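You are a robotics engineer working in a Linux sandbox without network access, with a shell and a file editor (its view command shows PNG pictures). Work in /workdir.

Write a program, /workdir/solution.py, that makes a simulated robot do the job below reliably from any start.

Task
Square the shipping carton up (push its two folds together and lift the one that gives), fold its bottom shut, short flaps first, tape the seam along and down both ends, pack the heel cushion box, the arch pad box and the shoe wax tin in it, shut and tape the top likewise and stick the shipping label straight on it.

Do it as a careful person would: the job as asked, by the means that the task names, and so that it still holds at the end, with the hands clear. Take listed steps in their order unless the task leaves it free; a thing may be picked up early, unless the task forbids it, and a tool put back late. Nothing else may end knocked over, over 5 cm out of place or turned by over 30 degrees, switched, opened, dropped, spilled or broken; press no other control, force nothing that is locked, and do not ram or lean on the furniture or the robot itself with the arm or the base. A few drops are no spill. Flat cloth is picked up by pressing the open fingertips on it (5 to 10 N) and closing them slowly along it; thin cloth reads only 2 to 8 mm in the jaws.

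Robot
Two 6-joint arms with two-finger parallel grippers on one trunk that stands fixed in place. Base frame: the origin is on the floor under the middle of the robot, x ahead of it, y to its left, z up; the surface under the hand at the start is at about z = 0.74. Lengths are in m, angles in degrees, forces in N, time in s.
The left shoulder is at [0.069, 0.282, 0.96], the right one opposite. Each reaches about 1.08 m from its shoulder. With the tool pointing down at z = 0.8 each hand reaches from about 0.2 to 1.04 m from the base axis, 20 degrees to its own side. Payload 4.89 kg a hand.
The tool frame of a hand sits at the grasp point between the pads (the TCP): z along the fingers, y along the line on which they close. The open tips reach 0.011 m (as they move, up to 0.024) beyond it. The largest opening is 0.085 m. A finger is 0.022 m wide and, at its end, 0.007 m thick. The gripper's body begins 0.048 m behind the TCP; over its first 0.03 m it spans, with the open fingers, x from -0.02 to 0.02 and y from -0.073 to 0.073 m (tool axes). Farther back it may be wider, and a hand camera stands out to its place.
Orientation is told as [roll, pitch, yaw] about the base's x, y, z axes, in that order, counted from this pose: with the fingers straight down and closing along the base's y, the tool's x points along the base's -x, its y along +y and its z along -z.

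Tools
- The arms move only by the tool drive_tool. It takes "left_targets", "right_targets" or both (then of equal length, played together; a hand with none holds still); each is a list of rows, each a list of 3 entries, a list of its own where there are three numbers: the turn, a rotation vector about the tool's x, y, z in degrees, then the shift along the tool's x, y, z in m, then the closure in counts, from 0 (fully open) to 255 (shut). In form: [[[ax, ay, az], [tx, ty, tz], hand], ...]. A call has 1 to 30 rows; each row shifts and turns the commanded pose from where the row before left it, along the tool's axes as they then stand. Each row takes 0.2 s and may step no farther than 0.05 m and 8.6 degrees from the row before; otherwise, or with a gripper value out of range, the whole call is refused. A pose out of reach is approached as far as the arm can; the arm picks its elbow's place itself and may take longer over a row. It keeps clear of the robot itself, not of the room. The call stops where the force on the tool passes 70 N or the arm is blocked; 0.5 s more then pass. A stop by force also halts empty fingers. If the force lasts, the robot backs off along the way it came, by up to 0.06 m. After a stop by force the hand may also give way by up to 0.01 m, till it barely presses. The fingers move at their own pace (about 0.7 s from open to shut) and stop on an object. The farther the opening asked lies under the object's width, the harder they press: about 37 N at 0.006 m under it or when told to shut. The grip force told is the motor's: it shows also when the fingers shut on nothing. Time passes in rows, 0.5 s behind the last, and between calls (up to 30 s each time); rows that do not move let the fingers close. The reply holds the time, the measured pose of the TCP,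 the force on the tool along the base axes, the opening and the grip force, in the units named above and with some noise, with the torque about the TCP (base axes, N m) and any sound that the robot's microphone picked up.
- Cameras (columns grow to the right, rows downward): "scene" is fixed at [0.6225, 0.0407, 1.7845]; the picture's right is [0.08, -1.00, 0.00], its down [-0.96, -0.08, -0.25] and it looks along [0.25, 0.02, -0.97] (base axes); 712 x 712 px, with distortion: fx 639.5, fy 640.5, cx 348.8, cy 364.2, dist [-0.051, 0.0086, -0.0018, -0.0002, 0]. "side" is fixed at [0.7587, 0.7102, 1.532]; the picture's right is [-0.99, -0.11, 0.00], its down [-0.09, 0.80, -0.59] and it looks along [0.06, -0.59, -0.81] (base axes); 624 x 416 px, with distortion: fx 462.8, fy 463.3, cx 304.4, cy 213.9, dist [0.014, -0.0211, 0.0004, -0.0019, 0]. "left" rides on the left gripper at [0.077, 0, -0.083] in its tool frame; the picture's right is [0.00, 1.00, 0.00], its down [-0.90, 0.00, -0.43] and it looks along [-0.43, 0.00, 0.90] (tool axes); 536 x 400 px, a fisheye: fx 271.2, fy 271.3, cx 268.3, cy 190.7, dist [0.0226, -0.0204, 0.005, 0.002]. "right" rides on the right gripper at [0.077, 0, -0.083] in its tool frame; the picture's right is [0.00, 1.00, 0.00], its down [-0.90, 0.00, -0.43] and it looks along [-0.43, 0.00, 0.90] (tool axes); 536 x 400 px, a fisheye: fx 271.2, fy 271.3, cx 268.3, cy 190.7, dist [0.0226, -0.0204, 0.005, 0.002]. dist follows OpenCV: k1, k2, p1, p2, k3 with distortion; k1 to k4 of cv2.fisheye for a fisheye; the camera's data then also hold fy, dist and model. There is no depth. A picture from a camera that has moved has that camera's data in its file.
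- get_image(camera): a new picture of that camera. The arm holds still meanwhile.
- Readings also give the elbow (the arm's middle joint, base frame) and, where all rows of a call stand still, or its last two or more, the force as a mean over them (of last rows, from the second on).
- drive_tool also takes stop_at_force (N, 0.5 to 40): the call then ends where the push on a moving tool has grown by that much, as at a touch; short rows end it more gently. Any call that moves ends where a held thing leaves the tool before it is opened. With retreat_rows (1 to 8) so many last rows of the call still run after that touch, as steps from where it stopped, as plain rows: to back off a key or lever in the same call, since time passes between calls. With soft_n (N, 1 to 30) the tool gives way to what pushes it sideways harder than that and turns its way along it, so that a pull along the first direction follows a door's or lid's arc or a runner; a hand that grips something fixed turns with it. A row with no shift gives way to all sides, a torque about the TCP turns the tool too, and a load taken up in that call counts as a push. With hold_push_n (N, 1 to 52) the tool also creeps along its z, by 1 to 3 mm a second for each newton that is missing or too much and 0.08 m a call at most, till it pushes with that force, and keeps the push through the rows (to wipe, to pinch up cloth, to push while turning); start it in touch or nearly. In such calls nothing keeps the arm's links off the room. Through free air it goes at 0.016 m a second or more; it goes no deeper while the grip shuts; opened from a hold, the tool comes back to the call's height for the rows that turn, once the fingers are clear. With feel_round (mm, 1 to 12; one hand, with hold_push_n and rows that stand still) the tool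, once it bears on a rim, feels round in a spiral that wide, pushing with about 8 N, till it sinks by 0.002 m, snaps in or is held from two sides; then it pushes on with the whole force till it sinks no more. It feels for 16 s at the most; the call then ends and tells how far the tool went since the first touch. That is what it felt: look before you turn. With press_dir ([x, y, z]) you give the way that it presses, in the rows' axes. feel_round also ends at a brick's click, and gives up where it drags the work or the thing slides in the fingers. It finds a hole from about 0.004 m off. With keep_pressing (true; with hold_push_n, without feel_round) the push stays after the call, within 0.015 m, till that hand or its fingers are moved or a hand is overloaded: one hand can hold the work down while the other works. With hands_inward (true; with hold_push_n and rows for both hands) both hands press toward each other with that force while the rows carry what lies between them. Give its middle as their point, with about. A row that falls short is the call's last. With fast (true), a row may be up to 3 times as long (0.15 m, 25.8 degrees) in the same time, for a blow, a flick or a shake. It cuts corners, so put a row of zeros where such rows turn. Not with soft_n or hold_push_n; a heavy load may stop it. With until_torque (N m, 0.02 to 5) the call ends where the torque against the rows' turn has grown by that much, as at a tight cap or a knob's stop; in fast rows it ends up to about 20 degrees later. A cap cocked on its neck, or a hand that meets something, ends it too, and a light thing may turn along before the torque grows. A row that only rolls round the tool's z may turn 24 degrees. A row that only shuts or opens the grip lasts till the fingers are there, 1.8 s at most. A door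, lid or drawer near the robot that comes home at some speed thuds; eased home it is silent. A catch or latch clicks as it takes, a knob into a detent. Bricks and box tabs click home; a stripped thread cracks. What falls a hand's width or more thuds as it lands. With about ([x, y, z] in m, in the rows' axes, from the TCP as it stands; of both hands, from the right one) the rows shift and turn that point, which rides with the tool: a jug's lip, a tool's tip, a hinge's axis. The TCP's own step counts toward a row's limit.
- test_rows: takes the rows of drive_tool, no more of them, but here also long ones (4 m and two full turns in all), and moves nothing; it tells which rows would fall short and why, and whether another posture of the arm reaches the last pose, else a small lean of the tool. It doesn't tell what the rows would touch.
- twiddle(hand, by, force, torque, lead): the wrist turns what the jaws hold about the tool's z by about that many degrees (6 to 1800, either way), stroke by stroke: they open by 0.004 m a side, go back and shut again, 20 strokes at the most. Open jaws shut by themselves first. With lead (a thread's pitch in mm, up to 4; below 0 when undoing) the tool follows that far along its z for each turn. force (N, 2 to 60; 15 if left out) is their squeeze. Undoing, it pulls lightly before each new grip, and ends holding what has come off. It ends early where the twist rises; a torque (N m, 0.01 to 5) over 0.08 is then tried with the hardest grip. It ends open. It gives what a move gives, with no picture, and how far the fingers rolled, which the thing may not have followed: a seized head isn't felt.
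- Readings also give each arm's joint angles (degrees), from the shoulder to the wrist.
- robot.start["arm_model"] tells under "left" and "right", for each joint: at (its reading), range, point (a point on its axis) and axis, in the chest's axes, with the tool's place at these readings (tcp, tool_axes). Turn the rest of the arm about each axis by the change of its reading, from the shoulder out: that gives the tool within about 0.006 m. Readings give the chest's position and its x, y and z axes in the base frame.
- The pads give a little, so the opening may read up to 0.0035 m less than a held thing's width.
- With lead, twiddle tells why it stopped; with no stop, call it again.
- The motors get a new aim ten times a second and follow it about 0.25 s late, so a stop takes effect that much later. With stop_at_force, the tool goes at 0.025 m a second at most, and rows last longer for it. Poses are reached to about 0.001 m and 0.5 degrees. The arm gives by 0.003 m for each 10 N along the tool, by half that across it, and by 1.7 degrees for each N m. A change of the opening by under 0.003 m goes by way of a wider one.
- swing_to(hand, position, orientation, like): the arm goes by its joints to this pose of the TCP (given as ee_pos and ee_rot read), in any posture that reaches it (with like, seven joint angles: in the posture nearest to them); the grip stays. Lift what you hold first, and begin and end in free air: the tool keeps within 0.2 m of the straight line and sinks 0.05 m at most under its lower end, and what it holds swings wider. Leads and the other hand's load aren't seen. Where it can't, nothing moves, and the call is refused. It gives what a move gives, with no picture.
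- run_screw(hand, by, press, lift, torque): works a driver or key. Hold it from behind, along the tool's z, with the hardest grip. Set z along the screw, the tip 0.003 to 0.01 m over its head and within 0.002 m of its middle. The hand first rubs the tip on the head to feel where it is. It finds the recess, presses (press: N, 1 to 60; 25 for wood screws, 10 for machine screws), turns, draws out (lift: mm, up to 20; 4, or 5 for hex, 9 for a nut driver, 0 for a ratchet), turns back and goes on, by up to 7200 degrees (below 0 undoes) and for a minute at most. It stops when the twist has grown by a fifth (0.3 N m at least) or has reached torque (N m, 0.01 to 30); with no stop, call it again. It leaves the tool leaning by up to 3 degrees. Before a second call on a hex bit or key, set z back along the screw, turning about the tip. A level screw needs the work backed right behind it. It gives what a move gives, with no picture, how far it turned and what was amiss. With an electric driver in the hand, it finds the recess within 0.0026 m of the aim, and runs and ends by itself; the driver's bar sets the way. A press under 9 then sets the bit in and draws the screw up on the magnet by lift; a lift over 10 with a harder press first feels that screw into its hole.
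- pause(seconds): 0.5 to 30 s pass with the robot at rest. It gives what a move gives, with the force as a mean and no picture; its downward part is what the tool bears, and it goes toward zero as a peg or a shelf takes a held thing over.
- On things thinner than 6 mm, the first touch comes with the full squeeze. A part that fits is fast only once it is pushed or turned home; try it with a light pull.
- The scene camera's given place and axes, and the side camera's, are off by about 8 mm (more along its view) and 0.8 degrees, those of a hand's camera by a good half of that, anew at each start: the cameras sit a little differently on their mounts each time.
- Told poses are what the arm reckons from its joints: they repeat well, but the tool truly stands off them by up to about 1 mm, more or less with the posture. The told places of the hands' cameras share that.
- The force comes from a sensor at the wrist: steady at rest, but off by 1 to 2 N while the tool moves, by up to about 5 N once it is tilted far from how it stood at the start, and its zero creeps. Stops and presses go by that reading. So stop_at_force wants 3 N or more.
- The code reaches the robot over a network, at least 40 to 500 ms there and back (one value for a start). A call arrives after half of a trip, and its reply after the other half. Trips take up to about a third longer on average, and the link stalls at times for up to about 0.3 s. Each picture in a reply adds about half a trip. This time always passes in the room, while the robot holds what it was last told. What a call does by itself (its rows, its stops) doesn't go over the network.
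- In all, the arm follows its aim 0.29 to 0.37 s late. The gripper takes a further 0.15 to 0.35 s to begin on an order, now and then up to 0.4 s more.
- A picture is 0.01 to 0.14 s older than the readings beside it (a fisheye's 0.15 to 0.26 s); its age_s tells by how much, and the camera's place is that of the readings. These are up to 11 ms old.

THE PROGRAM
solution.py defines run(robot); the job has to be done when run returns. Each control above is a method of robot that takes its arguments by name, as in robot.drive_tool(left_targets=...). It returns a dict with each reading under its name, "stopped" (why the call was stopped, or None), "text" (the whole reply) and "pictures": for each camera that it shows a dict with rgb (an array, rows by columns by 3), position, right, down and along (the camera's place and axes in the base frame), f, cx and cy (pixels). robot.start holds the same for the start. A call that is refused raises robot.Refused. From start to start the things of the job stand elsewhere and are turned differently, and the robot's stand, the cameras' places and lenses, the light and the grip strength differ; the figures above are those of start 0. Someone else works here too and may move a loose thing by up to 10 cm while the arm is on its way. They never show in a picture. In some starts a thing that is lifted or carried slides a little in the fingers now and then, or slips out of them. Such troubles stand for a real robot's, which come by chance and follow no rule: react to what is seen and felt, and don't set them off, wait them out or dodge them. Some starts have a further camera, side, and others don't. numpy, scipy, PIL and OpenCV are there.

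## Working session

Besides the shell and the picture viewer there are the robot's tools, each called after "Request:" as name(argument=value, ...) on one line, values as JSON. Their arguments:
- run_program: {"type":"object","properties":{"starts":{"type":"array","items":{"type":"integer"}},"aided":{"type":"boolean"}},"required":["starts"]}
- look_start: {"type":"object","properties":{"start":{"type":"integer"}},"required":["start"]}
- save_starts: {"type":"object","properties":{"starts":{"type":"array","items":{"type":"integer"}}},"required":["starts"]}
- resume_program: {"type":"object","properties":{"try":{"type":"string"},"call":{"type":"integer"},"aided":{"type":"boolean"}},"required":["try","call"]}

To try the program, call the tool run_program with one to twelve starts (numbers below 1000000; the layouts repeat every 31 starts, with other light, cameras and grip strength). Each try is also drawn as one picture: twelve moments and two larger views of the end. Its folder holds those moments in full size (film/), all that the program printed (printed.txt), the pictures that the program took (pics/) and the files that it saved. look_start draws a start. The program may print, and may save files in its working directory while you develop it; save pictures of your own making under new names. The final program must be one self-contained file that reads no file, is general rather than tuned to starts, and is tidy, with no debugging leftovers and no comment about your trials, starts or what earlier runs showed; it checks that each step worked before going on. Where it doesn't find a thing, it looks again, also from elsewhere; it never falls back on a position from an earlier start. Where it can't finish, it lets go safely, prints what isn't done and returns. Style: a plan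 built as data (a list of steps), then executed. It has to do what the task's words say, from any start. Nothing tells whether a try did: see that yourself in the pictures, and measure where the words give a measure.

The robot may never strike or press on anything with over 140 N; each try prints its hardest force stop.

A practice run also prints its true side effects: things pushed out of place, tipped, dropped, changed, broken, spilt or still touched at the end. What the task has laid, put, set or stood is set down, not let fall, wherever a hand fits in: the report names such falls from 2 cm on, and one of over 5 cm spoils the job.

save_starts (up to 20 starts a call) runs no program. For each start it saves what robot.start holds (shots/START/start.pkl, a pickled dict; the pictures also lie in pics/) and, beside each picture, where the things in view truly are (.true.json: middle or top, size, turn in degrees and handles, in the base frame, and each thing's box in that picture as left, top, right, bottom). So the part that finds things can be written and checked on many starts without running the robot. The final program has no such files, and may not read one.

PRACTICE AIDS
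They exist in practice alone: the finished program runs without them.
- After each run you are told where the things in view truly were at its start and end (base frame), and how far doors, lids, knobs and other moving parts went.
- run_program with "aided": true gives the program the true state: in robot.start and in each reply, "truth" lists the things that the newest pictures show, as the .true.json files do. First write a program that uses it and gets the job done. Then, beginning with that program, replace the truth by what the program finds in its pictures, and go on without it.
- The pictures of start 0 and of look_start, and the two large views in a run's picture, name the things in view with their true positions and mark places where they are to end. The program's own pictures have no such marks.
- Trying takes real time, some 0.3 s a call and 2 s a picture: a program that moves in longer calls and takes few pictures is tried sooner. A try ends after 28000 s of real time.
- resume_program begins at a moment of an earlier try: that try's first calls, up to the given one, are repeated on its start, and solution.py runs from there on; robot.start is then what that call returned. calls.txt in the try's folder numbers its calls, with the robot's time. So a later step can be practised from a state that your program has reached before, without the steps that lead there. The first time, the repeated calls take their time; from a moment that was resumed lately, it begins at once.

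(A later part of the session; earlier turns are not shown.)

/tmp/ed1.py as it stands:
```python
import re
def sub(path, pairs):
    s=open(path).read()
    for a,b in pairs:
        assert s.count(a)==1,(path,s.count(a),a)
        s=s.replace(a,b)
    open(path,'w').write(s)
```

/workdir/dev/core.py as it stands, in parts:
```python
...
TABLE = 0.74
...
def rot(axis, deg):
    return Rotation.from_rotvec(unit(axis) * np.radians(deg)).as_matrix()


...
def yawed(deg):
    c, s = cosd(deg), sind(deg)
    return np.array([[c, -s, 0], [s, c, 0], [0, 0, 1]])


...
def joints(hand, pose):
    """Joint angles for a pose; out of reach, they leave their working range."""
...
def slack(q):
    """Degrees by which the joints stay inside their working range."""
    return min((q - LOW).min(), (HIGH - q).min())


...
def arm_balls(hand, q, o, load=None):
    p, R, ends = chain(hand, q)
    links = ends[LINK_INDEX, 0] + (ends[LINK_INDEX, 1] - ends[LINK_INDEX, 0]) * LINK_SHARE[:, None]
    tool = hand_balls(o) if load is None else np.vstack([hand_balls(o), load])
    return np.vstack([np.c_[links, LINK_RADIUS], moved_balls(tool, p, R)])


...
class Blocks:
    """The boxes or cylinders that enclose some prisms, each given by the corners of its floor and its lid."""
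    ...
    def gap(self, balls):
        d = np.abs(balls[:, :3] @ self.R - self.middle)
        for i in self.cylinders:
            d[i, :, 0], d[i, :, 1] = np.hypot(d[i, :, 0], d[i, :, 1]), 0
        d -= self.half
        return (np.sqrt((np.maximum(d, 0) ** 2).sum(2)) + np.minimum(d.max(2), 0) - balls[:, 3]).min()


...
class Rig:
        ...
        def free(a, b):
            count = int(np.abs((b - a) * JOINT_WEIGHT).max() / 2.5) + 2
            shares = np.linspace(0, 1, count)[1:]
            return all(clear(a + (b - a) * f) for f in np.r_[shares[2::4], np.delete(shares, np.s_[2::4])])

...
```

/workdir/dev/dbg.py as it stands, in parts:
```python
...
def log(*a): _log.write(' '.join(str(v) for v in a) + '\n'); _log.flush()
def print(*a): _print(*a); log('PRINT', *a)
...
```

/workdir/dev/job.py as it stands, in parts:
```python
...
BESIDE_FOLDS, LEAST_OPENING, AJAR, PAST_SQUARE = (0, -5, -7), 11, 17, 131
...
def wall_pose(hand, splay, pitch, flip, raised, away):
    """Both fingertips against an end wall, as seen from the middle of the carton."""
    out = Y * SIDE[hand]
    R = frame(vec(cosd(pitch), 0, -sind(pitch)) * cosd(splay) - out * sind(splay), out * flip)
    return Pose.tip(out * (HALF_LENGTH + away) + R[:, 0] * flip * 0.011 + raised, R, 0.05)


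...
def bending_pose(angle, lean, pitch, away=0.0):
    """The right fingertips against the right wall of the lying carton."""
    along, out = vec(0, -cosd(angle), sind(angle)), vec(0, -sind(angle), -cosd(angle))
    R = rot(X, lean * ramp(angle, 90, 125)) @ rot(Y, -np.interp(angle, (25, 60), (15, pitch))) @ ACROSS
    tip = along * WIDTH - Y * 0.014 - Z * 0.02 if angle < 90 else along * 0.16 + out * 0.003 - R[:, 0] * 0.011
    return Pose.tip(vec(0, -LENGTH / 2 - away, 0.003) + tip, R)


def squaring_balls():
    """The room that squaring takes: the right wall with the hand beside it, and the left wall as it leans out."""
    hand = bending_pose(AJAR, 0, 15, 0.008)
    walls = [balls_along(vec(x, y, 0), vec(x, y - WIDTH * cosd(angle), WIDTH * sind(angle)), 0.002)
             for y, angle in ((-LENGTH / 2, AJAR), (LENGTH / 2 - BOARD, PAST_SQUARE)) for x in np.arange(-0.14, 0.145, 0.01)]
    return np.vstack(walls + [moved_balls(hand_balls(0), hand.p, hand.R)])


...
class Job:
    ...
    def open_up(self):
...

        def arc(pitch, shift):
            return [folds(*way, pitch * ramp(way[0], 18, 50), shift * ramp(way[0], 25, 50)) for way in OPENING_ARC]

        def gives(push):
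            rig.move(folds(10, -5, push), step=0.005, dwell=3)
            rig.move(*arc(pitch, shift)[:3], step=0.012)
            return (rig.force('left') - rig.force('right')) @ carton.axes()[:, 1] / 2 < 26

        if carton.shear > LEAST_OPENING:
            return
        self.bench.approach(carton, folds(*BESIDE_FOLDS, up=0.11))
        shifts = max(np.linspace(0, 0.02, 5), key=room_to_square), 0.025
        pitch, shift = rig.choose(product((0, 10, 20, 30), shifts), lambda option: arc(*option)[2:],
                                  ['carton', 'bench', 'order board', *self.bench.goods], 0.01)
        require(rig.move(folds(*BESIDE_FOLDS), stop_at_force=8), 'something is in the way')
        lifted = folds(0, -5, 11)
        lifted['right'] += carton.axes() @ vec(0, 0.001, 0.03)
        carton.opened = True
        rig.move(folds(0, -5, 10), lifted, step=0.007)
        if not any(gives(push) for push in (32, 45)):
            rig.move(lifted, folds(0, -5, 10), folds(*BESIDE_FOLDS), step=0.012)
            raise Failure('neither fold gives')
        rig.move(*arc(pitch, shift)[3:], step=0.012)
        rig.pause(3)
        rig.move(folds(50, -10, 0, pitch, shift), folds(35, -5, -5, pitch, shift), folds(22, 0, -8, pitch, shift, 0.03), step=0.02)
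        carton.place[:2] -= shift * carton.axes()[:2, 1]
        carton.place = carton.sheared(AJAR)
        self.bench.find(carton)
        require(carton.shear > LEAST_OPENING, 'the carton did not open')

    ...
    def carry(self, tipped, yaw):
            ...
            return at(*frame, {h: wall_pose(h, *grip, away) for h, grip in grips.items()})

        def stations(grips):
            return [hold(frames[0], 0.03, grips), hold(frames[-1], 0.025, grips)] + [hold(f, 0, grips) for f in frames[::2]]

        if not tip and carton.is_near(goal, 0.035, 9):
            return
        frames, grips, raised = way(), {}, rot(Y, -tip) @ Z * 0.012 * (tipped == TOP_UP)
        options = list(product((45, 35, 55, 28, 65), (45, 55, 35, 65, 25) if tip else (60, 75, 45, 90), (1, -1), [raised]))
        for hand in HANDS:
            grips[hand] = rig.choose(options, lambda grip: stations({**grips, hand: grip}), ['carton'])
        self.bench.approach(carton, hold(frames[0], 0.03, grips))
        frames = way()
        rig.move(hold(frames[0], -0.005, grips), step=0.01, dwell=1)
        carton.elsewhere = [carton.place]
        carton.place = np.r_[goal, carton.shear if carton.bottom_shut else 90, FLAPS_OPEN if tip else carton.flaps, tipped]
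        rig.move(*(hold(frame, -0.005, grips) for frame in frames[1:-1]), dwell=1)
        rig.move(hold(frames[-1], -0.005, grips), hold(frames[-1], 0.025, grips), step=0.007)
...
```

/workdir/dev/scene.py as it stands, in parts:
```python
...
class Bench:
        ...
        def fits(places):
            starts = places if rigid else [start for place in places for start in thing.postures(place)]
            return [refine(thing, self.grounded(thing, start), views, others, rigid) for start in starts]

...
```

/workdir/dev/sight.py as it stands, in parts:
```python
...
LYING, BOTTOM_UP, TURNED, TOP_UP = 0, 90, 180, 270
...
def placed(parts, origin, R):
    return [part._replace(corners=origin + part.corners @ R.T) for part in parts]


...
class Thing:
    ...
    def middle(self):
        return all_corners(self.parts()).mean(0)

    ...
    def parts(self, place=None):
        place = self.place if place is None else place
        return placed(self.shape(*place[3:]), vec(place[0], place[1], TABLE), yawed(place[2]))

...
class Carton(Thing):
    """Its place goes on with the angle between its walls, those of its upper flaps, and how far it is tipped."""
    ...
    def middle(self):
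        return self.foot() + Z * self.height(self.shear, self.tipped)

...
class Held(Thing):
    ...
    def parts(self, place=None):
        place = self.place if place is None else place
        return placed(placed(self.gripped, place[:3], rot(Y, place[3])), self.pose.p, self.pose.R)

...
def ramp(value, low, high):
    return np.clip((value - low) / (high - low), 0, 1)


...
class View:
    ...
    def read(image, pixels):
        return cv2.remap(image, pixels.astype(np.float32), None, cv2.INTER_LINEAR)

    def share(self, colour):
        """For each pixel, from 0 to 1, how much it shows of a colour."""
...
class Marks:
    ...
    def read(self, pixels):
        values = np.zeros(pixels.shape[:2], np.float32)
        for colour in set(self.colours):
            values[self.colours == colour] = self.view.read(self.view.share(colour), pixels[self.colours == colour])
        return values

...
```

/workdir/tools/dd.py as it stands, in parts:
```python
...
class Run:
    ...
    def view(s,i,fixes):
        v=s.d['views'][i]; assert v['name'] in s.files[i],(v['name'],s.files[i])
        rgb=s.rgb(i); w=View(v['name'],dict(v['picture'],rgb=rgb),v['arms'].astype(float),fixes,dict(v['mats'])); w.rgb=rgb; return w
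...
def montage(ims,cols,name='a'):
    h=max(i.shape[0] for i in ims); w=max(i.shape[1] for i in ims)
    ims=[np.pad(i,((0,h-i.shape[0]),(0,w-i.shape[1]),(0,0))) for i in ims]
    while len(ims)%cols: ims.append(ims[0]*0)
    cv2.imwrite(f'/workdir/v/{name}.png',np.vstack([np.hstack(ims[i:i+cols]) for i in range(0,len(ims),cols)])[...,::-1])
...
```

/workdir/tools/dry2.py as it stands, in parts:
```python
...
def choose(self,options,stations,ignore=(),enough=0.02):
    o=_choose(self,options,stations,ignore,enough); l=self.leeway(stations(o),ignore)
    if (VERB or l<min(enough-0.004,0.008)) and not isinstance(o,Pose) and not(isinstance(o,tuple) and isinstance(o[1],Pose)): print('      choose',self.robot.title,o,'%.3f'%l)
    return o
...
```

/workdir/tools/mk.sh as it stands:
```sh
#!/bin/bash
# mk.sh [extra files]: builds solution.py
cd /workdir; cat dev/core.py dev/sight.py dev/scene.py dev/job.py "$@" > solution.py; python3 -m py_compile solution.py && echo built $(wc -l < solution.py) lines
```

Request:
resume_program(try="048_start124", call=210)

```text
start 124: the program ran to its end; ended at 767 s after 184 calls; force stops 0; side effects: none; picture: runs/049_start124/film.png
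truly, at the start (base frame, m): shipping carton middle [0.845, 0.09, 0.742], turned -107.0 degrees; heel cushion box middle [0.872, 0.438, 0.767], turned 136.0 degrees; shipping carton inside top [0.803, 0.103, 0.833], turned -107.0 degrees; arch pad box middle [0.817, 0.381, 0.764], turned 136.0 degrees; shoe wax tin middle [0.762, 0.323, 0.761], turned 136.0 degrees; shipping label middle [0.717, -0.301, 0.815], turned -104.0 degrees; shipping carton back bottom flap middle [0.7, -0.053, 0.752], turned to 0.0 degrees (shut 90.0, open 0.0); shipping carton right bottom flap middle [0.698, -0.074, 0.745], turned to -0.0 degrees (shut 90.0, open 0.0); label feeder middle [0.731, -0.304, 0.777], turned -104.0 degrees; shipping carton back wall middle [0.792, -0.082, 0.752], turned to 178.0 degrees (shut 90.0, open 0.0); order board middle [0.818, 0.382, 0.744], turned 136.0 degrees; shipping carton left bottom flap middle [0.763, 0.136, 0.749], turned to 0.0 degrees (shut 90.0, open 0.0); shipping carton front bottom flap middle [0.754, 0.118, 0.742], turned to 0.0 degrees (shut 90.0, open 0.0); shipping carton back top flap middle [0.884, -0.111, 0.752], turned to 0.0 degrees (shut 90.0, open 0.0)
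truly, at the end (base frame, m): shipping carton middle [0.793, 0.098, 0.792], turned -38.0 degrees; heel cushion box middle [0.749, 0.018, 0.765], turned -164.0 degrees; shipping carton inside top [0.736, 0.026, 0.748], turned -38.0 degrees; arch pad box middle [0.778, 0.02, 0.798], turned 52.0 degrees; shoe wax tin middle [0.657, 0.008, 0.775], turned 143.0 degrees; shipping label middle [0.718, -0.007, 0.845], turned -128.0 degrees; label feeder middle [0.731, -0.304, 0.777], turned -104.0 degrees; order board middle [0.818, 0.382, 0.744], turned 136.0 degrees; red tape gun middle [0.885, -0.336, 0.769], turned 89.0 degrees; shipping carton left top flap middle [0.687, 0.067, 0.839], turned to 89.8 degrees (shut 90.0, open 0.0); shipping carton left wall middle [0.65, 0.094, 0.792], turned to 88.6 degrees (shut 90.0, open 0.0)
truly, parts that move: shipping carton back bottom flap turns from 90 (shut) to 0 (open) degrees: 0 at the start, 0 to 90.3 on the way, 90 at the end; shipping carton right bottom flap turns from 90 (shut) to 0 (open) degrees: -0 at the start, -0 to 118.1 on the way, 89.7 at the end; shipping carton back wall turns from 90 (shut) to 0 (open) degrees: 178 at the start, 48.5 to 178 on the way, 91.4 at the end; shipping carton left bottom flap turns from 90 (shut) to 0 (open) degrees: 0 at the start, 0 to 117.1 on the way, 89.7 at the end; shipping carton front bottom flap turns from 90 (shut) to 0 (open) degrees: 0 at the start, 0 to 90.3 on the way, 90 at the end; shipping carton back top flap turns from 90 (shut) to 0 (open) degrees: 0 at the start, 0 to 90.3 on the way, 90 at the end; shipping carton left wall turns from 90 (shut) to 0 (open) degrees: 2 at the start, 2 to 131.5 on the way, 88.6 at the end; shipping carton left top flap turns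 from 90 (shut) to 0 (open) degrees: 0 at the start, 0 to 113.4 on the way, 89.8 at the end
Trouble while trying to stray: left astray for practice.
The carton is packed, taped and labelled.
```

```bash
cd /workdir; sed -n 1,85p runs/049_start124/log.txt | cut -c1-150 | grep -vE "take:|loc#|HELD"; cat > /tmp/a6.py <<'EOF'
exec(open('/workdir/tools/dd.py').read())
import re
ims=[]
for name in sys.argv[1:]:
  R=Run(name)
  for i in re.findall(r'cover.*view (\d+)',open(R.dir+'/log.txt').read()):
    v=R.view(int(i),R.fits[-1]['fixes'])
    ims+= [v.rgb,(np.dstack([v.share('printed red'),v.share('printed yellow'),v.share('printed blue')])*255*v.free[...,None]).astype(np.uint8)]
montage(ims,6 if len(ims)>6 else 2)
EOF
python3 /tmp/a6.py 049_start124
```

```text
== step 14 stray after call 210 rss 95
      choose [np.float64(0.072), 0] 0.015
221 435.9 stray:2105/tr[14] |l 746 20 990 F-0.5 -0.6 -0.6 o51.3
222 445.5 stray:2105[5] |l 746 20 776 F-0.8 0.0 1.5 o51.3 STOP in row 5 (left hand): the force on the tool changed 
223 446.8 stray:2105/gr[1] |l 745 21 776 F-0.9 0.1 0.2 o64.4
224 448.6 stray:2106[5] |l 746 20 995 F-0.8 -0.2 -0.1 o64.4
225 450.5 stray:2106/gr[1] |l 746 20 996 F-0.5 -0.6 0.7 o0.0
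FAILURE left astray for practice [('stray', 2107)]
PRINT Trouble while trying to stray: left astray for practice.
227 454.9 is_packed:1134/tr[12] |l 740 21 1024 F0.1 0.1 0.8 o85.1
   cover printed blue free 1.00 blue 0.184 yellow 0.000 red 0.000 view 3
230 458.2 recover:1857/tr/fi[5] |l 682 179 1061 F-0.7 -1.1 -0.3 o85.1 |r 723 -130 1061 F-1.2 -0.4 0.0 o85.1
== step 14 stray after call 234 rss 150
== step 14 pack the heel cushion box after call 234 rss 150
== step 15 pack the arch pad box after call 234 rss 150
      choose [0.07, 0] 0.010
245 482.5 pack:1750/tr/ap[15] |l 778 22 990 F-0.6 0.0 -0.3 o45.3
251 494.1 pack:1753[11] |l 776 24 823 F-0.7 -0.1 -0.1 o45.3
252 495.8 set_down:1595[19] |l 776 24 811 F-1.1 -0.4 1.0 o45.3 STOP in row 5 (left hand): the force on the tool changed 
253 497.0 set_down:1595[16] |l 776 24 811 F-0.2 0.0 1.6 o45.3 STOP in row 3 (left hand): the force on the tool changed 
254 498.3 set_down:1602/gr[1] |l 776 24 811 F-0.2 -0.6 0.2 o58.4
255 500.3 pack:1758[6] |l 775 24 994 F-0.8 -0.2 -0.2 o58.4
256 503.4 is_packed:1134/tr[11] |l 742 26 1023 F-0.2 0.0 0.9 o85.1
   cover printed yellow free 1.00 blue 0.083 yellow 0.206 red 0.000 view 13
== step 16 pack the shoe wax tin after call 258 rss 150
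269 522.6 pack:1750/tr/ap[12] |l 677 20 990 F-0.4 -0.2 -0.6 o55.7
275 533.9 pack:1753[11] |l 672 8 820 F-0.6 -0.5 -0.5 o55.7
276 535.4 set_down:1595[19] |l 672 8 810 F-0.3 -0.4 -0.6 o55.7 STOP in row 5 (left hand): the force on the tool changed 
277 536.6 set_down:1595[16] |l 672 8 809 F-0.7 -0.4 1.3 o55.7 STOP in row 3 (left hand): the force on the tool changed 
278 538.0 set_down:1602/gr[1] |l 672 8 809 F-0.7 0.2 -0.2 o67.2
279 539.9 pack:1758[6] |l 675 13 995 F-0.9 -0.3 -0.3 o66.7
280 543.6 is_packed:1134/tr[14] |l 744 24 1023 F-0.4 -0.2 0.3 o85.1
   cover printed red free 1.00 blue 0.076 yellow 0.187 red 0.037 view 20
== step 17 fold the short top flaps after call 282 rss 150
283 548.0 fold_short_flaps:1493/tr/ap[9] |l 612 129 921 F-1.5 -0.6 -0.4 o0.0 |r 849 -72 923 F-1.4 -0.3 0.1 o0.0
288 552.2 fold_short_flaps:1494[8] |l 688 65 868 F-2.8 1.1 3.7 o0.0 |r 772 -8 866 F-0.6 -1.5 4.6 o0.0
289 553.8 fold_short_flaps:1495[2] |l 686 65 845 F-1.3 -0.1 4.2 o0.0 |r 773 -8 849 F-5.5 1.4 12.0 o0.0
290 558.4 fold_short_flaps:1496[0] |l 686 65 845 F-1.3 -0.1 3.6 o0.0 |r 773 -8 849 F-5.3 1.2 12.2 o0.0
291 560.5 fold_short_flaps:1497[6] |l 637 108 932 F-1.6 -1.2 -0.4 o0.0 |r 823 -52 937 F-1.9 0.1 0.2 o0.0
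292 564.2 fold_short_flaps:1499/tr/fi[12] |l 598 109 1062 F-1.3 -1.0 -0.2 o84.9 |r 644 -101 1062 F-1.9 -0.7 0.5 o85.1
== step 18 fold the long top flaps after call 296 rss 150
297 571.3 fold_long_flaps:1521/tr/ap[15] |l 747 41 967 F-1.1 -0.2 0.7 o84.9 |r 650 -78 947 F-1.7 -0.7 0.0 o50.4
302 576.1 fold_long_flaps:1522[6] |l 762 58 857 F-1.2 0.0 3.6 o85.1
303 578.2 fold_long_flaps:1523[2] |l 762 57 833 F0.0 -0.1 11.5 o85.6
304 580.9 fold_long_flaps:1524[10] |r 710 -5 870 F0.2 2.1 6.1 o50.8
305 582.4 fold_long_flaps:1525[4] |l 747 41 982 F-0.9 -0.2 0.4 o84.9
306 584.7 fold_long_flaps:1526/tr[6] |l 817 128 944 F-1.1 0.0 -0.3 o49.9
307 587.2 fold_long_flaps:1527[9] |l 760 57 871 F-2.4 -3.7 6.2 o50.4
308 591.8 fold_long_flaps:1528[0] |l 761 57 871 F-2.2 -3.2 5.4 o49.9 |r 709 -6 869 F-1.6 0.0 4.5 o50.4
309 593.3 fold_long_flaps:1529[4] |l 792 96 944 F-0.8 -0.6 -0.4 o49.9 |r 680 -42 945 F-1.3 -0.5 -0.2 o50.4
310 597.2 fold_long_flaps:1531/tr/fi[13] |l 598 107 1061 F-1.4 -0.8 -0.4 o84.9 |r 645 -104 1061 F-1.2 -0.6 -0.3 o85.1
== step 19 tape the top after call 314 rss 150
```

View /workdir/v/a.png

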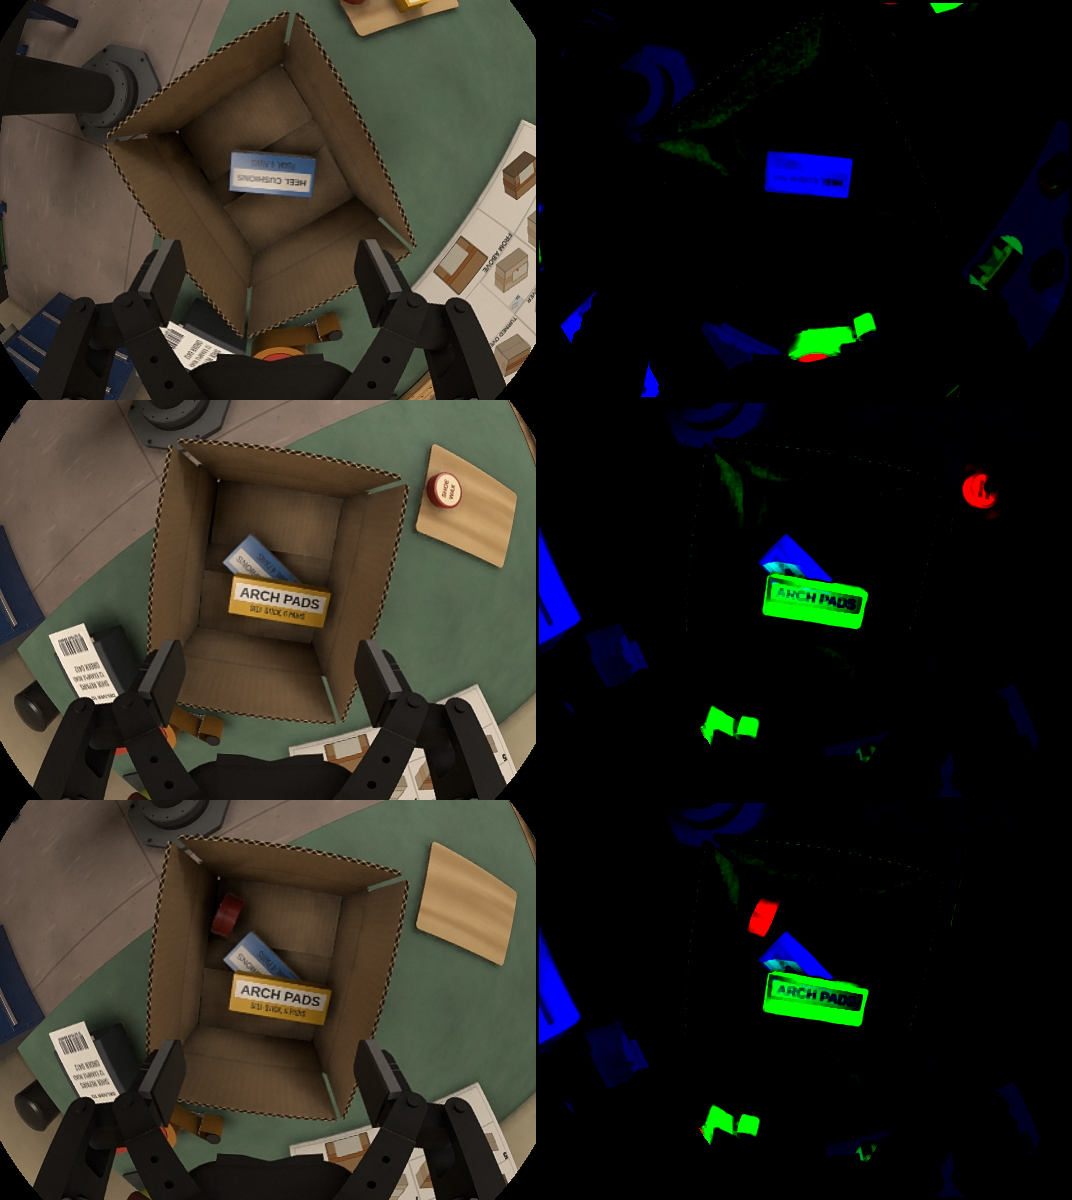

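```bash
cd /workdir && cat > tools/pshow.sh <<'EOF'
#!/bin/bash
cat "$@" | grep -vE "tape gun': -?0.00[0-3]?[0-9]?\}|\{'l-carton': -?0.00?[0-9]?[0-9]?\}|\{'r-label feeder': 0.00" | awk '/== start/{h=$3;next} /^   flat/{f=$0;next} /^   calls/{next} {if(h!=""){print "== " h f; h=""} print}' | sed 's/np.float64//g' | cut -c1-190
EOF
chmod +x tools/pshow.sh; wc -l /tmp/p?.txt; tools/pshow.sh /tmp/p1.txt | head -120; tools/mk.sh dev/dbg.py
```

```text
  306 /tmp/p1.txt
    0 /tmp/p2.txt
  306 total
== 0   flat [  0.82    0.001 -17.496] -> [array([ 0.75 ,  0.013, -7.   ])] work [0.735 0.025]
   !! put the gun back | put_back 1608 travel {'r-carton': 0.0006}
== 1   flat [ 0.787  0.028 -0.046] -> [] work [0.735 0.04 ]
   !! put the gun back | put_back 1608 travel {'r-carton': -0.0001}
   !! put the gun back | put_back 1608 travel {'r-carton': -0.0006}
== 2   flat [ 0.789 -0.018 -0.194] -> [] work [0.735 0.03 ]
   !! put the gun back | put_back 1608 travel {'r-carton': -0.0003}
   !! put the gun back | put_back 1608 travel {'r-carton': 0.0016}
== 3   flat [ 0.789 -0.07  -0.529] -> [array([ 0.75 , -0.078,  0.   ])] work [ 0.735 -0.07 ]
      choose stick the label on [ 0. -8.  0.] 0.005
== 4   flat [ 0.789 -0.07   0.858] -> [] work [ 0.735 -0.03 ]
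   !! put the gun back | put_back 1608 travel {'r-carton': -0.0018}
   !! put the gun back | put_back 1608 travel {'r-carton': 0.0004}
== 5   flat [ 0.785  0.079 -0.682] -> [array([0.75 , 0.071, 0.   ])] work [0.735 0.045]
   !! put the gun back | put_back 1608 travel {'r-carton': -0.0039}
   !! put the gun back | put_back 1608 travel {'r-carton': -0.0013}
== 6   flat [ 0.786 -0.07  -0.231] -> [array([ 0.765, -0.074,  0.   ])] work [ 0.735 -0.07 ]
      choose stick the label on [ 0. -8.  0.] 0.004
== 7   flat [0.803 0.002 8.744] -> [array([0.75 , 0.038, 0.   ])] work [0.735 0.04 ]
   !! put the gun back | put_back 1608 travel {'r-carton': -0.0014}
   !! put the gun back | put_back 1608 travel {'r-carton': -0.0026}
== 8   flat [ 0.835  0.032 15.291] -> [array([0.75, 0.04, 0.  ])] work [0.735 0.04 ]
   !! put the gun back | put_back 1608 travel {'r-carton': -0.0007}
   !! put the gun back | put_back 1608 travel {'r-carton': -0.0023}
== 9   flat [ 0.746 -0.092 -5.695] -> [array([ 0.765, -0.064,  0.   ])] work [ 0.735 -0.06 ]
      choose stick the label on [ 0. -8.  0.] 0.007
== 10   flat [ 0.76  -0.045  2.32 ] -> [array([ 0.75 , -0.061,  0.   ])] work [ 0.735 -0.035]
   !! put the gun back | put_back 1608 travel {'r-carton': -0.0013}
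   !! put the gun back | put_back 1608 travel {'r-carton': -0.0003}
== 11   flat [ 0.811 -0.01   4.326] -> [array([0.75, 0.03, 0.  ])] work [0.735 0.04 ]
   !! put the gun back | put_back 1608 travel {'r-carton': -0.0018}
   !! put the gun back | put_back 1608 travel {'r-carton': -0.0011}
== 12   flat [ 0.774 -0.01  17.384] -> [array([ 0.75 , -0.022,  0.   ])] work [0.735 0.   ]
   !! put the gun back | put_back 1608 travel {'r-carton': -0.0021}
   !! put the gun back | put_back 1608 travel {'r-carton': -0.002}
== 13   flat [ 0.833 -0.09   0.422] -> [array([ 0.81, -0.07,  7.  ])] work [ 0.735 -0.07 ]
      choose stick the label on [ 0. -8.  0.] 0.006
== 14   flat [ 0.839  0.08  -0.823] -> [array([0.75 , 0.076, 0.   ])] work [0.735 0.05 ]
   !! put the gun back | put_back 1608 travel {'r-carton': 0.0011}
   !! put the gun back | put_back 1608 travel {'r-carton': -0.0029}
== 15   flat [ 0.788  0.081 -0.427] -> [] work [0.735 0.045]
   !! put the gun back | put_back 1608 travel {'r-carton': -0.0023}
   !! put the gun back | put_back 1608 travel {'r-carton': -0.0028}
== 16   flat [ 0.796 -0.089 26.889] -> [array([ 0.75 , -0.053,  0.   ])] work [ 0.735 -0.035]
   !! put the gun back | put_back 1608 travel {'r-carton': 0.0013}
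== 17   flat [ 0.79  -0.049 -1.21 ] -> [array([ 0.75 , -0.025,  0.   ])] work [ 0.735 -0.01 ]
   !! put the gun back | put_back 1608 travel {'r-carton': 0.0019}
   !! put the gun back | put_back 1608 travel {'r-carton': 0.001}
== 18   flat [ 0.836  0.163 11.148] -> [array([0.75 , 0.171, 0.   ])] work [0.735 0.145]
   !! tape the top | tape 1689  {'arms': 0.0021}
   !! put the gun back | put_back 1608 travel {'r-carton': -0.0123}
== 19   flat [ 0.852  0.02  16.355] -> [array([0.81, 0.02, 0.  ])] work [0.735 0.025]
   !! put the gun back | put_back 1608 travel {'r-carton': 0.0003}
   !! put the gun back | put_back 1608 travel {'r-carton': -0.0028}
== 20   flat [ 0.811  0.039 -3.469] -> [array([0.75 , 0.043, 0.   ])] work [0.735 0.04 ]
   !! put the gun back | put_back 1608 travel {'r-carton': -0.0028}
== 21   flat [ 0.813 -0.072 -8.471] -> [array([ 0.75 , -0.024,  0.   ])] work [0.735 0.   ]
   !! put the gun back | put_back 1608 travel {'r-carton': 0.0016}
== 22   flat [  0.8     0.057 -27.439] -> [array([0.75 , 0.069, 0.   ])] work [0.735 0.045]
   !! put the gun back | put_back 1608 travel {'r-carton': -0.0015}
   !! tape the top | take 1551  {'r-tape gun': 0.0}
   !! put the gun back | put_back 1608 travel {'r-carton': -0.0027}
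== 23   flat [ 0.746  0.089 -8.104] -> [] work [0.735 0.05 ]
   !! put the gun back | put_back 1608 travel {'r-carton': 0.0017}
   !! put the gun back | put_back 1608 travel {'r-carton': -0.0028}
== 24   flat [  0.815   0.173 -12.364] -> [array([0.78 , 0.213, 0.   ])] work [0.735 0.155]
      choose set the carton square 0.003 -0.001
   !! set the carton square | set_square 1414  {'r-label feeder': -0.0013}
   !! put the gun back | put_back 1608 travel {'r-carton': 0.0011}
   !! turn its top seam to the gun | carry 1459 travel {'r-carton': -0.0036}
   !! put the gun back | put_back 1608 travel {'r-carton': -0.0125}
== 25   flat [ 0.788 -0.02  -0.021] -> [] work [0.735 0.04 ]
   !! put the gun back | put_back 1608 travel {'r-carton': -0.0017}
== 26   flat [ 0.846 -0.013 23.177] -> [array([0.75 , 0.039, 0.   ])] work [0.735 0.04 ]
   !! put the gun back | put_back 1608 travel {'r-carton': -0.0025}
   !! put the gun back | put_back 1608 travel {'r-carton': -0.0037}
== 27   flat [ 0.843 -0.039  3.585] -> [array([ 0.75 , -0.011,  0.   ])] work [ 0.735 -0.02 ]
      choose set the carton square 0.003 0.007
   !! put the gun back | put_back 1608 travel {'r-carton': 0.0006}
== 28   flat [ 0.816  0.119 -2.268] -> [array([0.81 , 0.147, 0.   ])] work [0.735 0.14 ]
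   !! put the gun back | put_back 1608 travel {'r-carton': -0.0027}
   !! put the gun back | put_back 1608 travel {'r-carton': -0.0123}
== 29   flat [  0.811  -0.071 -39.481] -> [array([ 0.75 , -0.003,  0.   ])] work [0.735 0.005]
   !! put the gun back | put_back 1608 travel {'r-carton': -0.0017}
   !! put the gun back | put_back 1608 travel {'r-carton': 0.0014}
== 30   flat [ 0.839 -0.094  4.346] -> [array([ 0.765, -0.07 , -7.   ])] work [ 0.735 -0.06 ]
      choose stick the label on [ 0. -8.  0.] 0.007
built 2095 lines
```

```bash
cd /workdir && pkill -f dry2.py; sleep 1; pkill -f dry2.py; sleep 1; pkill -f dry2.py; cat > /tmp/e.py <<'EOF'
exec(open('/tmp/ed1.py').read().split('\nsub(')[0])
sub('dev/job.py',[
("rot(Y, -np.interp(angle, (25, 60), (15, pitch)))","rot(Y, -pitch * ramp(angle, 25, 60))"),
("hand = bending_pose(AJAR, 0, 15, 0.008)","hand = bending_pose(AJAR, 0, 0, 0.008)"),
("        def arc(pitch, shift):","        def arc(shift, pitch):"),
("*arc(pitch, shift)[:3]","*arc(shift, pitch)[:3]"),
("*arc(pitch, shift)[3:]","*arc(shift, pitch)[3:]"),
("pitch, shift = rig.choose(product((0, 10, 20, 30), shifts),","shift, pitch = rig.choose(product(shifts, (0, 10, 20, 30)),"),
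])
EOF
python3 /tmp/e.py; export OMP_NUM_THREADS=1 OPENBLAS_NUM_THREADS=1
(V=1 SEED=1 python3 tools/dry2.py 24 18 > /tmp/p1.txt 2>&1 & V=1 SEED=2 python3 tools/dry2.py 24 28 > /tmp/p2.txt 2>&1; wait); tools/pshow.sh /tmp/p1.txt /tmp/p2.txt | grep -v " sim " | grep -E "==|!!|push|square|turn its top|FAIL"
```

```text
== 24   flat [  0.815   0.173 -12.364] -> [array([0.78 , 0.213, 0.   ])] work [0.735 0.155]
      choose push the folds together and lift one ((0.0), 20) 0.051
      choose set the carton square (15, 25) 0.025
      choose set the carton square 0.008 0.023
   !! put the gun back | put_back 1608 travel {'r-carton': 0.0011}
      choose turn its top seam to the gun (45, 60, 1, array([0.   , 0.   , 0.012])) 0.036
      choose turn its top seam to the gun (28, 60, -1, array([0.   , 0.   , 0.012])) 0.018
   !! turn its top seam to the gun | carry 1459 travel {'r-carton': -0.0036}
   !! put the gun back | put_back 1608 travel {'r-carton': -0.0125}
== 18   flat [ 0.836  0.163 11.148] -> [array([0.75 , 0.171, 0.   ])] work [0.735 0.145]
      choose push the folds together and lift one ((0.01), 0) 0.019
      choose set the carton square (0, 25) 0.025
      choose set the carton square 0.003 0.018
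      choose turn its top seam to the gun (45, 60, 1, array([0.   , 0.   , 0.012])) 0.036
      choose turn its top seam to the gun (35, 60, -1, array([0.   , 0.   , 0.012])) 0.032
   !! tape the top | tape 1689  {'arms': 0.0021}
   !! put the gun back | put_back 1608 travel {'r-carton': -0.0123}
== 24   flat [  0.813   0.174 -13.363] -> [array([ 0.765,  0.198, -7.   ])] work [0.735 0.155]
      choose push the folds together and lift one ((0.0), 10) 0.031
      choose set the carton square (15, 25) 0.025
      choose set the carton square 0.003 0.009
   !! put the gun back | put_back 1608 travel {'r-carton': 0.0002}
      choose turn its top seam to the gun (45, 60, 1, array([0.   , 0.   , 0.012])) 0.036
      choose turn its top seam to the gun (28, 60, -1, array([0.   , 0.   , 0.012])) 0.022
   !! turn its top seam to the gun | carry 1459 travel {'r-carton': -0.0051}
   !! put the gun back | put_back 1608 travel {'r-carton': -0.0124}
== 28   flat [ 0.819  0.119 -1.921] -> [array([0.81 , 0.143, 0.   ])] work [0.735 0.14 ]
      choose push the folds together and lift one ((0.0), 10) 0.026
      choose set the carton square (0, 25) 0.023
      choose set the carton square 0.008 0.026
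   !! put the gun back | put_back 1608 travel {'r-carton': -0.0122}
      choose turn its top seam to the gun (45, 60, 1, array([0.   , 0.   , 0.012])) 0.022
      choose turn its top seam to the gun (28, 60, 1, array([0.   , 0.   , 0.012])) 0.013
   !! put the gun back | put_back 1608 travel {'r-carton': -0.0125}
```

```bash
cd /workdir && cat > /tmp/a7.py <<'EOF'
exec(open('/workdir/tools/dd.py').read())
np.set_printoptions(precision=3)
for tipped,yaw in((TOP_UP,0),(BOTTOM_UP,0)):
  c=Carton('carton',0.735,0.155,yaw,89,0,0,tipped); c.bottom_shut=tipped==TOP_UP
  B=Blocks([p.corners for p in c.parts()]); Q=yawed(yaw); o=c.middle()
  for splay,pitch,flip in product((45,35,28),(60,75,45,90),(1,-1)):
    out=[]
    for away in (0.03,0):
        p=wall_pose('right',splay,pitch,flip,Z*0.012*(tipped==TOP_UP),away).placed(o,Q)
        b=arm_balls('right',joints('right',p),p.o); l=(b[:,:3]-p.p)@p.R; b,l=b[l[:,2]<-0.04],l[l[:,2]<-0.04]
        g=[B.gap(b[i:i+1]) for i in range(len(b))]; i=np.argmin(g); out.append((round(g[i],3),l[i],round(b[i,2]-TABLE,3)))
    print(tipped,splay,pitch,flip,'slack %.0f'%slack(joints('right',p)),*out)
EOF
python3 /tmp/a7.py | sed 's/np.float64//g; s/array//g'; grep -h -A1 "== step 13" runs/04[368]*/log.txt | grep choose
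```

```text
270 45 60 1 slack 38 ((0.069), ([-0.014,  0.024, -0.047]), (0.096)) ((0.039), ([-0.014,  0.024, -0.047]), (0.096))
270 45 60 -1 slack 38 ((0.037), ([ 0.084,  0.   , -0.098]), (0.182)) ((0.007), ([ 0.084,  0.   , -0.098]), (0.182))
270 45 75 1 slack 35 ((0.069), ([-0.014,  0.024, -0.047]), (0.107)) ((0.039), ([-0.014,  0.024, -0.047]), (0.107))
270 45 75 -1 slack 35 ((0.038), ([ 0.084,  0.   , -0.098]), (0.195)) ((0.008), ([ 0.084,  0.   , -0.098]), (0.195))
270 45 45 1 slack 41 ((0.069), ([-0.014,  0.024, -0.047]), (0.083)) ((0.039), ([-0.014,  0.024, -0.047]), (0.083))
270 45 45 -1 slack 41 ((0.037), ([ 0.084,  0.   , -0.098]), (0.16)) ((0.008), ([ 0.084,  0.   , -0.098]), (0.16))
270 45 90 1 slack 32 ((0.069), ([-0.014,  0.024, -0.047]), (0.115)) ((0.039), ([-0.014,  0.024, -0.047]), (0.115))
270 45 90 -1 slack 32 ((0.039), ([ 0.084,  0.   , -0.098]), (0.2)) ((0.01), ([ 0.084,  0.   , -0.098]), (0.2))
270 35 60 1 slack 50 ((0.059), ([-0.014,  0.024, -0.047]), (0.102)) ((0.029), ([-0.014,  0.024, -0.047]), (0.102))
270 35 60 -1 slack 50 ((0.013), ([ 0.084,  0.   , -0.098]), (0.185)) ((-0.017), ([ 0.084,  0.   , -0.098]), (0.185))
270 35 75 1 slack 46 ((0.06), ([-0.014,  0.024, -0.047]), (0.113)) ((0.03), ([-0.014,  0.024, -0.047]), (0.113))
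270 35 75 -1 slack 46 ((0.015), ([ 0.084,  0.   , -0.098]), (0.199)) ((-0.012), ([ 0.084,  0.   , -0.098]), (0.199))
270 35 45 1 slack 52 ((0.059), ([-0.014,  0.024, -0.047]), (0.088)) ((0.029), ([-0.014,  0.024, -0.047]), (0.088))
270 35 45 -1 slack 52 ((0.014), ([ 0.084,  0.   , -0.098]), (0.163)) ((-0.011), ([ 0.084,  0.   , -0.098]), (0.163))
270 35 90 1 slack 42 ((0.06), ([-0.014,  0.024, -0.047]), (0.122)) ((0.03), ([-0.014,  0.024, -0.047]), (0.122))
270 35 90 -1 slack 42 ((0.017), ([ 0.084,  0.   , -0.098]), (0.204)) ((-0.008), ([ 0.084,  0.   , -0.098]), (0.204))
270 28 60 1 slack 58 ((0.052), ([-0.014,  0.024, -0.047]), (0.105)) ((0.022), ([-0.014,  0.024, -0.047]), (0.105))
270 28 60 -1 slack 58 ((-0.004), ([ 0.084,  0.   , -0.098]), (0.185)) ((-0.017), ([ 0.084,  0.   , -0.098]), (0.185))
270 28 75 1 slack 54 ((0.052), ([-0.014,  0.024, -0.047]), (0.117)) ((0.022), ([-0.014,  0.024, -0.047]), (0.117))
270 28 75 -1 slack 54 ((-0.002), ([ 0.084,  0.   , -0.098]), (0.199)) ((-0.013), ([ 0.084,  0.   , -0.098]), (0.199))
270 28 45 1 slack 54 ((0.052), ([-0.014,  0.024, -0.047]), (0.091)) ((0.022), ([-0.014,  0.024, -0.047]), (0.091))
270 28 45 -1 slack 54 ((-0.002), ([ 0.084,  0.   , -0.098]), (0.163)) ((-0.019), ([ 0.084,  0.   , -0.098]), (0.163))
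270 28 90 1 slack 49 ((0.053), ([-0.014,  0.024, -0.047]), (0.126)) ((0.023), ([-0.014,  0.024, -0.047]), (0.126))
270 28 90 -1 slack 49 ((0.001), ([ 0.084,  0.   , -0.098]), (0.204)) ((-0.009), ([ 0.084,  0.   , -0.098]), (0.204))
90 45 60 1 slack 38 ((0.07), ([-0.014, -0.024, -0.047]), (0.196)) ((0.04), ([-0.014, -0.024, -0.047]), (0.196))
90 45 60 -1 slack 38 ((0.039), ([ 0.084,  0.   , -0.098]), (0.258)) ((0.009), ([ 0.084,  0.   , -0.098]), (0.258))
90 45 75 1 slack 35 ((0.069), ([-0.014, -0.024, -0.047]), (0.195)) ((0.039), ([-0.014, -0.024, -0.047]), (0.195))
90 45 75 -1 slack 35 ((0.039), ([ 0.084,  0.   , -0.098]), (0.272)) ((0.009), ([ 0.084,  0.   , -0.098]), (0.272))
90 45 45 1 slack 41 ((0.07), ([-0.014, -0.024, -0.047]), (0.193)) ((0.04), ([-0.014, -0.024, -0.047]), (0.193))
90 45 45 -1 slack 41 ((0.04), ([ 0.084,  0.   , -0.098]), (0.237)) ((0.011), ([ 0.084,  0.   , -0.098]), (0.237))
90 45 90 1 slack 32 ((0.069), ([-0.014, -0.024, -0.047]), (0.191)) ((0.039), ([-0.014, -0.024, -0.047]), (0.191))
90 45 90 -1 slack 32 ((0.038), ([ 0.084,  0.   , -0.098]), (0.276)) ((0.008), ([ 0.084,  0.   , -0.098]), (0.276))
90 35 60 1 slack 50 ((0.06), ([-0.014, -0.024, -0.047]), (0.202)) ((0.03), ([-0.014, -0.024, -0.047]), (0.202))
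90 35 60 -1 slack 50 ((0.015), ([ 0.084,  0.   , -0.098]), (0.261)) ((-0.015), ([ 0.084,  0.   , -0.098]), (0.261))
90 35 75 1 slack 46 ((0.06), ([-0.014, -0.024, -0.047]), (0.202)) ((0.03), ([-0.014, -0.024, -0.047]), (0.202))
90 35 75 -1 slack 46 ((0.015), ([ 0.084,  0.   , -0.098]), (0.275)) ((-0.015), ([ 0.084,  0.   , -0.098]), (0.275))
90 35 45 1 slack 54 ((0.061), ([-0.014, -0.024, -0.047]), (0.198)) ((0.031), ([-0.014, -0.024, -0.047]), (0.198))
90 35 45 -1 slack 54 ((0.017), ([ 0.084,  0.   , -0.098]), (0.239)) ((-0.01), ([ 0.084,  0.   , -0.098]), (0.239))
90 35 90 1 slack 42 ((0.06), ([-0.014, -0.024, -0.047]), (0.198)) ((0.03), ([-0.014, -0.024, -0.047]), (0.198))
90 35 90 -1 slack 42 ((0.014), ([ 0.084,  0.   , -0.098]), (0.28)) ((-0.016), ([ 0.084,  0.   , -0.098]), (0.28))
90 28 60 1 slack 58 ((0.053), ([-0.014, -0.024, -0.047]), (0.206)) ((0.023), ([-0.014, -0.024, -0.047]), (0.206))
90 28 60 -1 slack 58 ((-0.002), ([ 0.084,  0.   , -0.098]), (0.261)) ((-0.02), ([ 0.084,  0.   , -0.098]), (0.261))
90 28 75 1 slack 54 ((0.053), ([-0.014, -0.024, -0.047]), (0.206)) ((0.023), ([-0.014, -0.024, -0.047]), (0.206))
90 28 75 -1 slack 54 ((-0.002), ([ 0.084,  0.   , -0.098]), (0.275)) ((-0.019), ([ 0.084,  0.   , -0.098]), (0.275))
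90 28 45 1 slack 56 ((0.053), ([-0.014, -0.024, -0.047]), (0.201)) ((0.023), ([-0.014, -0.024, -0.047]), (0.201))
90 28 45 -1 slack 56 ((0.001), ([ 0.084,  0.   , -0.098]), (0.239)) ((-0.019), ([ 0.084,  0.   , -0.098]), (0.239))
90 28 90 1 slack 49 ((0.053), ([-0.014, -0.024, -0.047]), (0.202)) ((0.023), ([-0.014, -0.024, -0.047]), (0.202))
90 28 90 -1 slack 49 ((-0.003), ([ 0.084,  0.   , -0.098]), (0.28)) ((-0.018), ([ 0.084,  0.   , -0.098]), (0.28))
      choose [28, 60, 1] 0.017
```

```bash
cd /workdir && cat > /tmp/e.py <<'EOF'
exec(open('/tmp/ed1.py').read().split('\nsub(')[0])
sub('dev/job.py',[
("""        options = list(product((45, 35, 55, 28, 65), (45, 55, 35, 65, 25) if tip else (60, 75, 45, 90), (1, -1), [raised]))
""","""        pitches = (45, 55, 35, 65, 25) if tip else (60, 75, 45, 90)
        options = [(splay, pitch, flip, raised) for splay, pitch, flip in product((45, 35, 55, 28, 65, 20), pitches, (1, -1))
                   if flip > 0 or splay >= 45]
""")])
EOF
python3 /tmp/e.py; export OMP_NUM_THREADS=1 OPENBLAS_NUM_THREADS=1
(V=1 SEED=1 python3 tools/dry2.py 24 18 28 > /tmp/p1.txt 2>&1 & V=1 SEED=2 python3 tools/dry2.py 24 28 18 > /tmp/p2.txt 2>&1; wait); tools/pshow.sh /tmp/p1.txt /tmp/p2.txt | grep -v " sim " | grep -E "==|!!|stand it|turn its|lay the|FAIL"; grep -hE "choose \[[0-9]+, [0-9]+, -?1\]" runs/04[368]*/log.txt | sort | uniq -c
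```

```text
== 24   flat [  0.815   0.173 -12.364] -> [array([0.78 , 0.213, 0.   ])] work [0.735 0.155]
      choose stand it bottom up (45, 45, 1, array([-0.,  0.,  0.])) 0.032
      choose stand it bottom up (45, 55, 1, array([-0.,  0.,  0.])) 0.025
      choose turn its bottom seam to the gun (45, 60, 1, array([0., 0., 0.])) 0.034
      choose turn its bottom seam to the gun (45, 45, 1, array([0., 0., 0.])) 0.029
   !! put the gun back | put_back 1610 travel {'r-carton': 0.0011}
      choose lay the carton on its side (45, 45, 1, array([-0.,  0.,  0.])) 0.034
      choose lay the carton on its side (45, 45, -1, array([-0.,  0.,  0.])) 0.021
      choose stand it top up (45, 45, 1, array([-0.012,  0.   ,  0.   ])) 0.032
      choose stand it top up (20, 35, 1, array([-0.012,  0.   ,  0.   ])) 0.023
      choose turn its top seam to the gun (45, 60, 1, array([0.   , 0.   , 0.012])) 0.036
      choose turn its top seam to the gun (20, 60, 1, array([0.   , 0.   , 0.012])) 0.025
   !! put the gun back | put_back 1610 travel {'r-carton': -0.0125}
== 18   flat [ 0.836  0.163 11.148] -> [array([0.75 , 0.171, 0.   ])] work [0.735 0.145]
      choose stand it bottom up (45, 45, 1, array([-0.,  0.,  0.])) 0.033
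      choose stand it bottom up (45, 45, -1, array([-0.,  0.,  0.])) 0.025
      choose turn its bottom seam to the gun (45, 60, 1, array([0., 0., 0.])) 0.036
      choose turn its bottom seam to the gun (45, 45, 1, array([0., 0., 0.])) 0.026
      choose lay the carton on its side (45, 45, 1, array([-0.,  0.,  0.])) 0.035
      choose lay the carton on its side (45, 45, -1, array([-0.,  0.,  0.])) 0.025
      choose stand it top up (45, 45, 1, array([-0.012,  0.   ,  0.   ])) 0.032
      choose stand it top up (20, 35, 1, array([-0.012,  0.   ,  0.   ])) 0.028
      choose turn its top seam to the gun (45, 60, 1, array([0.   , 0.   , 0.012])) 0.036
      choose turn its top seam to the gun (20, 60, 1, array([0.   , 0.   , 0.012])) 0.034
   !! tape the top | tape 1691  {'arms': 0.0021}
   !! put the gun back | put_back 1610 travel {'r-carton': -0.0123}
== 28   flat [ 0.816  0.119 -2.268] -> [array([0.81 , 0.147, 0.   ])] work [0.735 0.14 ]
      choose stand it bottom up (45, 45, 1, array([-0.,  0.,  0.])) 0.033
      choose stand it bottom up (45, 55, 1, array([-0.,  0.,  0.])) 0.031
      choose turn its bottom seam to the gun (45, 60, 1, array([0., 0., 0.])) 0.036
      choose turn its bottom seam to the gun (45, 45, 1, array([0., 0., 0.])) 0.025
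   !! put the gun back | put_back 1610 travel {'r-carton': -0.0027}
      choose lay the carton on its side (45, 45, 1, array([-0.,  0.,  0.])) 0.036
      choose lay the carton on its side (45, 45, -1, array([-0.,  0.,  0.])) 0.030
      choose stand it top up (45, 45, -1, array([-0.012,  0.   ,  0.   ])) 0.032
      choose stand it top up (20, 35, 1, array([-0.012,  0.   ,  0.   ])) 0.021
      choose turn its top seam to the gun (45, 60, 1, array([0.   , 0.   , 0.012])) 0.021
      choose turn its top seam to the gun (20, 60, 1, array([0.   , 0.   , 0.012])) 0.021
   !! put the gun back | put_back 1610 travel {'r-carton': -0.0123}
== 24   flat [  0.813   0.174 -13.363] -> [array([ 0.765,  0.198, -7.   ])] work [0.735 0.155]
      choose stand it bottom up (45, 45, 1, array([-0.,  0.,  0.])) 0.032
      choose stand it bottom up (45, 55, -1, array([-0.,  0.,  0.])) 0.030
      choose turn its bottom seam to the gun (45, 60, 1, array([0., 0., 0.])) 0.034
      choose turn its bottom seam to the gun (45, 45, 1, array([0., 0., 0.])) 0.029
   !! put the gun back | put_back 1610 travel {'r-carton': 0.0002}
      choose lay the carton on its side (45, 45, 1, array([-0.,  0.,  0.])) 0.034
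      choose lay the carton on its side (45, 45, -1, array([-0.,  0.,  0.])) 0.021
      choose stand it top up (45, 45, 1, array([-0.012,  0.   ,  0.   ])) 0.032
      choose stand it top up (20, 35, 1, array([-0.012,  0.   ,  0.   ])) 0.023
      choose turn its top seam to the gun (45, 60, 1, array([0.   , 0.   , 0.012])) 0.036
      choose turn its top seam to the gun (20, 60, 1, array([0.   , 0.   , 0.012])) 0.028
   !! put the gun back | put_back 1610 travel {'r-carton': -0.0124}
== 28   flat [ 0.819  0.119 -1.921] -> [array([0.81 , 0.143, 0.   ])] work [0.735 0.14 ]
      choose stand it bottom up (45, 45, 1, array([-0.,  0.,  0.])) 0.033
      choose stand it bottom up (45, 55, 1, array([-0.,  0.,  0.])) 0.033
      choose turn its bottom seam to the gun (45, 60, 1, array([0., 0., 0.])) 0.036
      choose turn its bottom seam to the gun (45, 45, 1, array([0., 0., 0.])) 0.025
   !! put the gun back | put_back 1610 travel {'r-carton': -0.0122}
      choose lay the carton on its side (45, 45, 1, array([-0.,  0.,  0.])) 0.034
      choose lay the carton on its side (45, 45, -1, array([-0.,  0.,  0.])) 0.030
      choose stand it top up (45, 45, -1, array([-0.012,  0.   ,  0.   ])) 0.032
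      choose stand it top up (20, 35, 1, array([-0.012,  0.   ,  0.   ])) 0.013
      choose turn its top seam to the gun (45, 60, 1, array([0.   , 0.   , 0.012])) 0.022
      choose turn its top seam to the gun (20, 60, 1, array([0.   , 0.   , 0.012])) 0.022
   !! put the gun back | put_back 1610 travel {'r-carton': -0.0125}
== 18   flat [ 0.832  0.163 10.889] -> [array([0.75 , 0.171, 0.   ])] work [0.735 0.145]
      choose stand it bottom up (45, 45, 1, array([-0.,  0.,  0.])) 0.034
      choose stand it bottom up (45, 45, -1, array([-0.,  0.,  0.])) 0.027
      choose turn its bottom seam to the gun (45, 60, 1, array([0., 0., 0.])) 0.036
      choose turn its bottom seam to the gun (45, 45, 1, array([0., 0., 0.])) 0.026
   !! put the gun back | put_back 1610 travel {'r-carton': -0.0126}
      choose lay the carton on its side (45, 45, 1, array([-0.,  0.,  0.])) 0.036
      choose lay the carton on its side (45, 45, -1, array([-0.,  0.,  0.])) 0.024
      choose stand it top up (45, 45, 1, array([-0.012,  0.   ,  0.   ])) 0.032
      choose stand it top up (20, 35, 1, array([-0.012,  0.   ,  0.   ])) 0.028
      choose turn its top seam to the gun (45, 60, 1, array([0.   , 0.   , 0.012])) 0.036
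      choose turn its top seam to the gun (20, 60, 1, array([0.   , 0.   , 0.012])) 0.034
   !! put the gun back | put_back 1610 travel {'r-carton': -0.0123}
      1       choose [28, 60, 1] 0.017
      1       choose [45, 55, -1] 0.013
```

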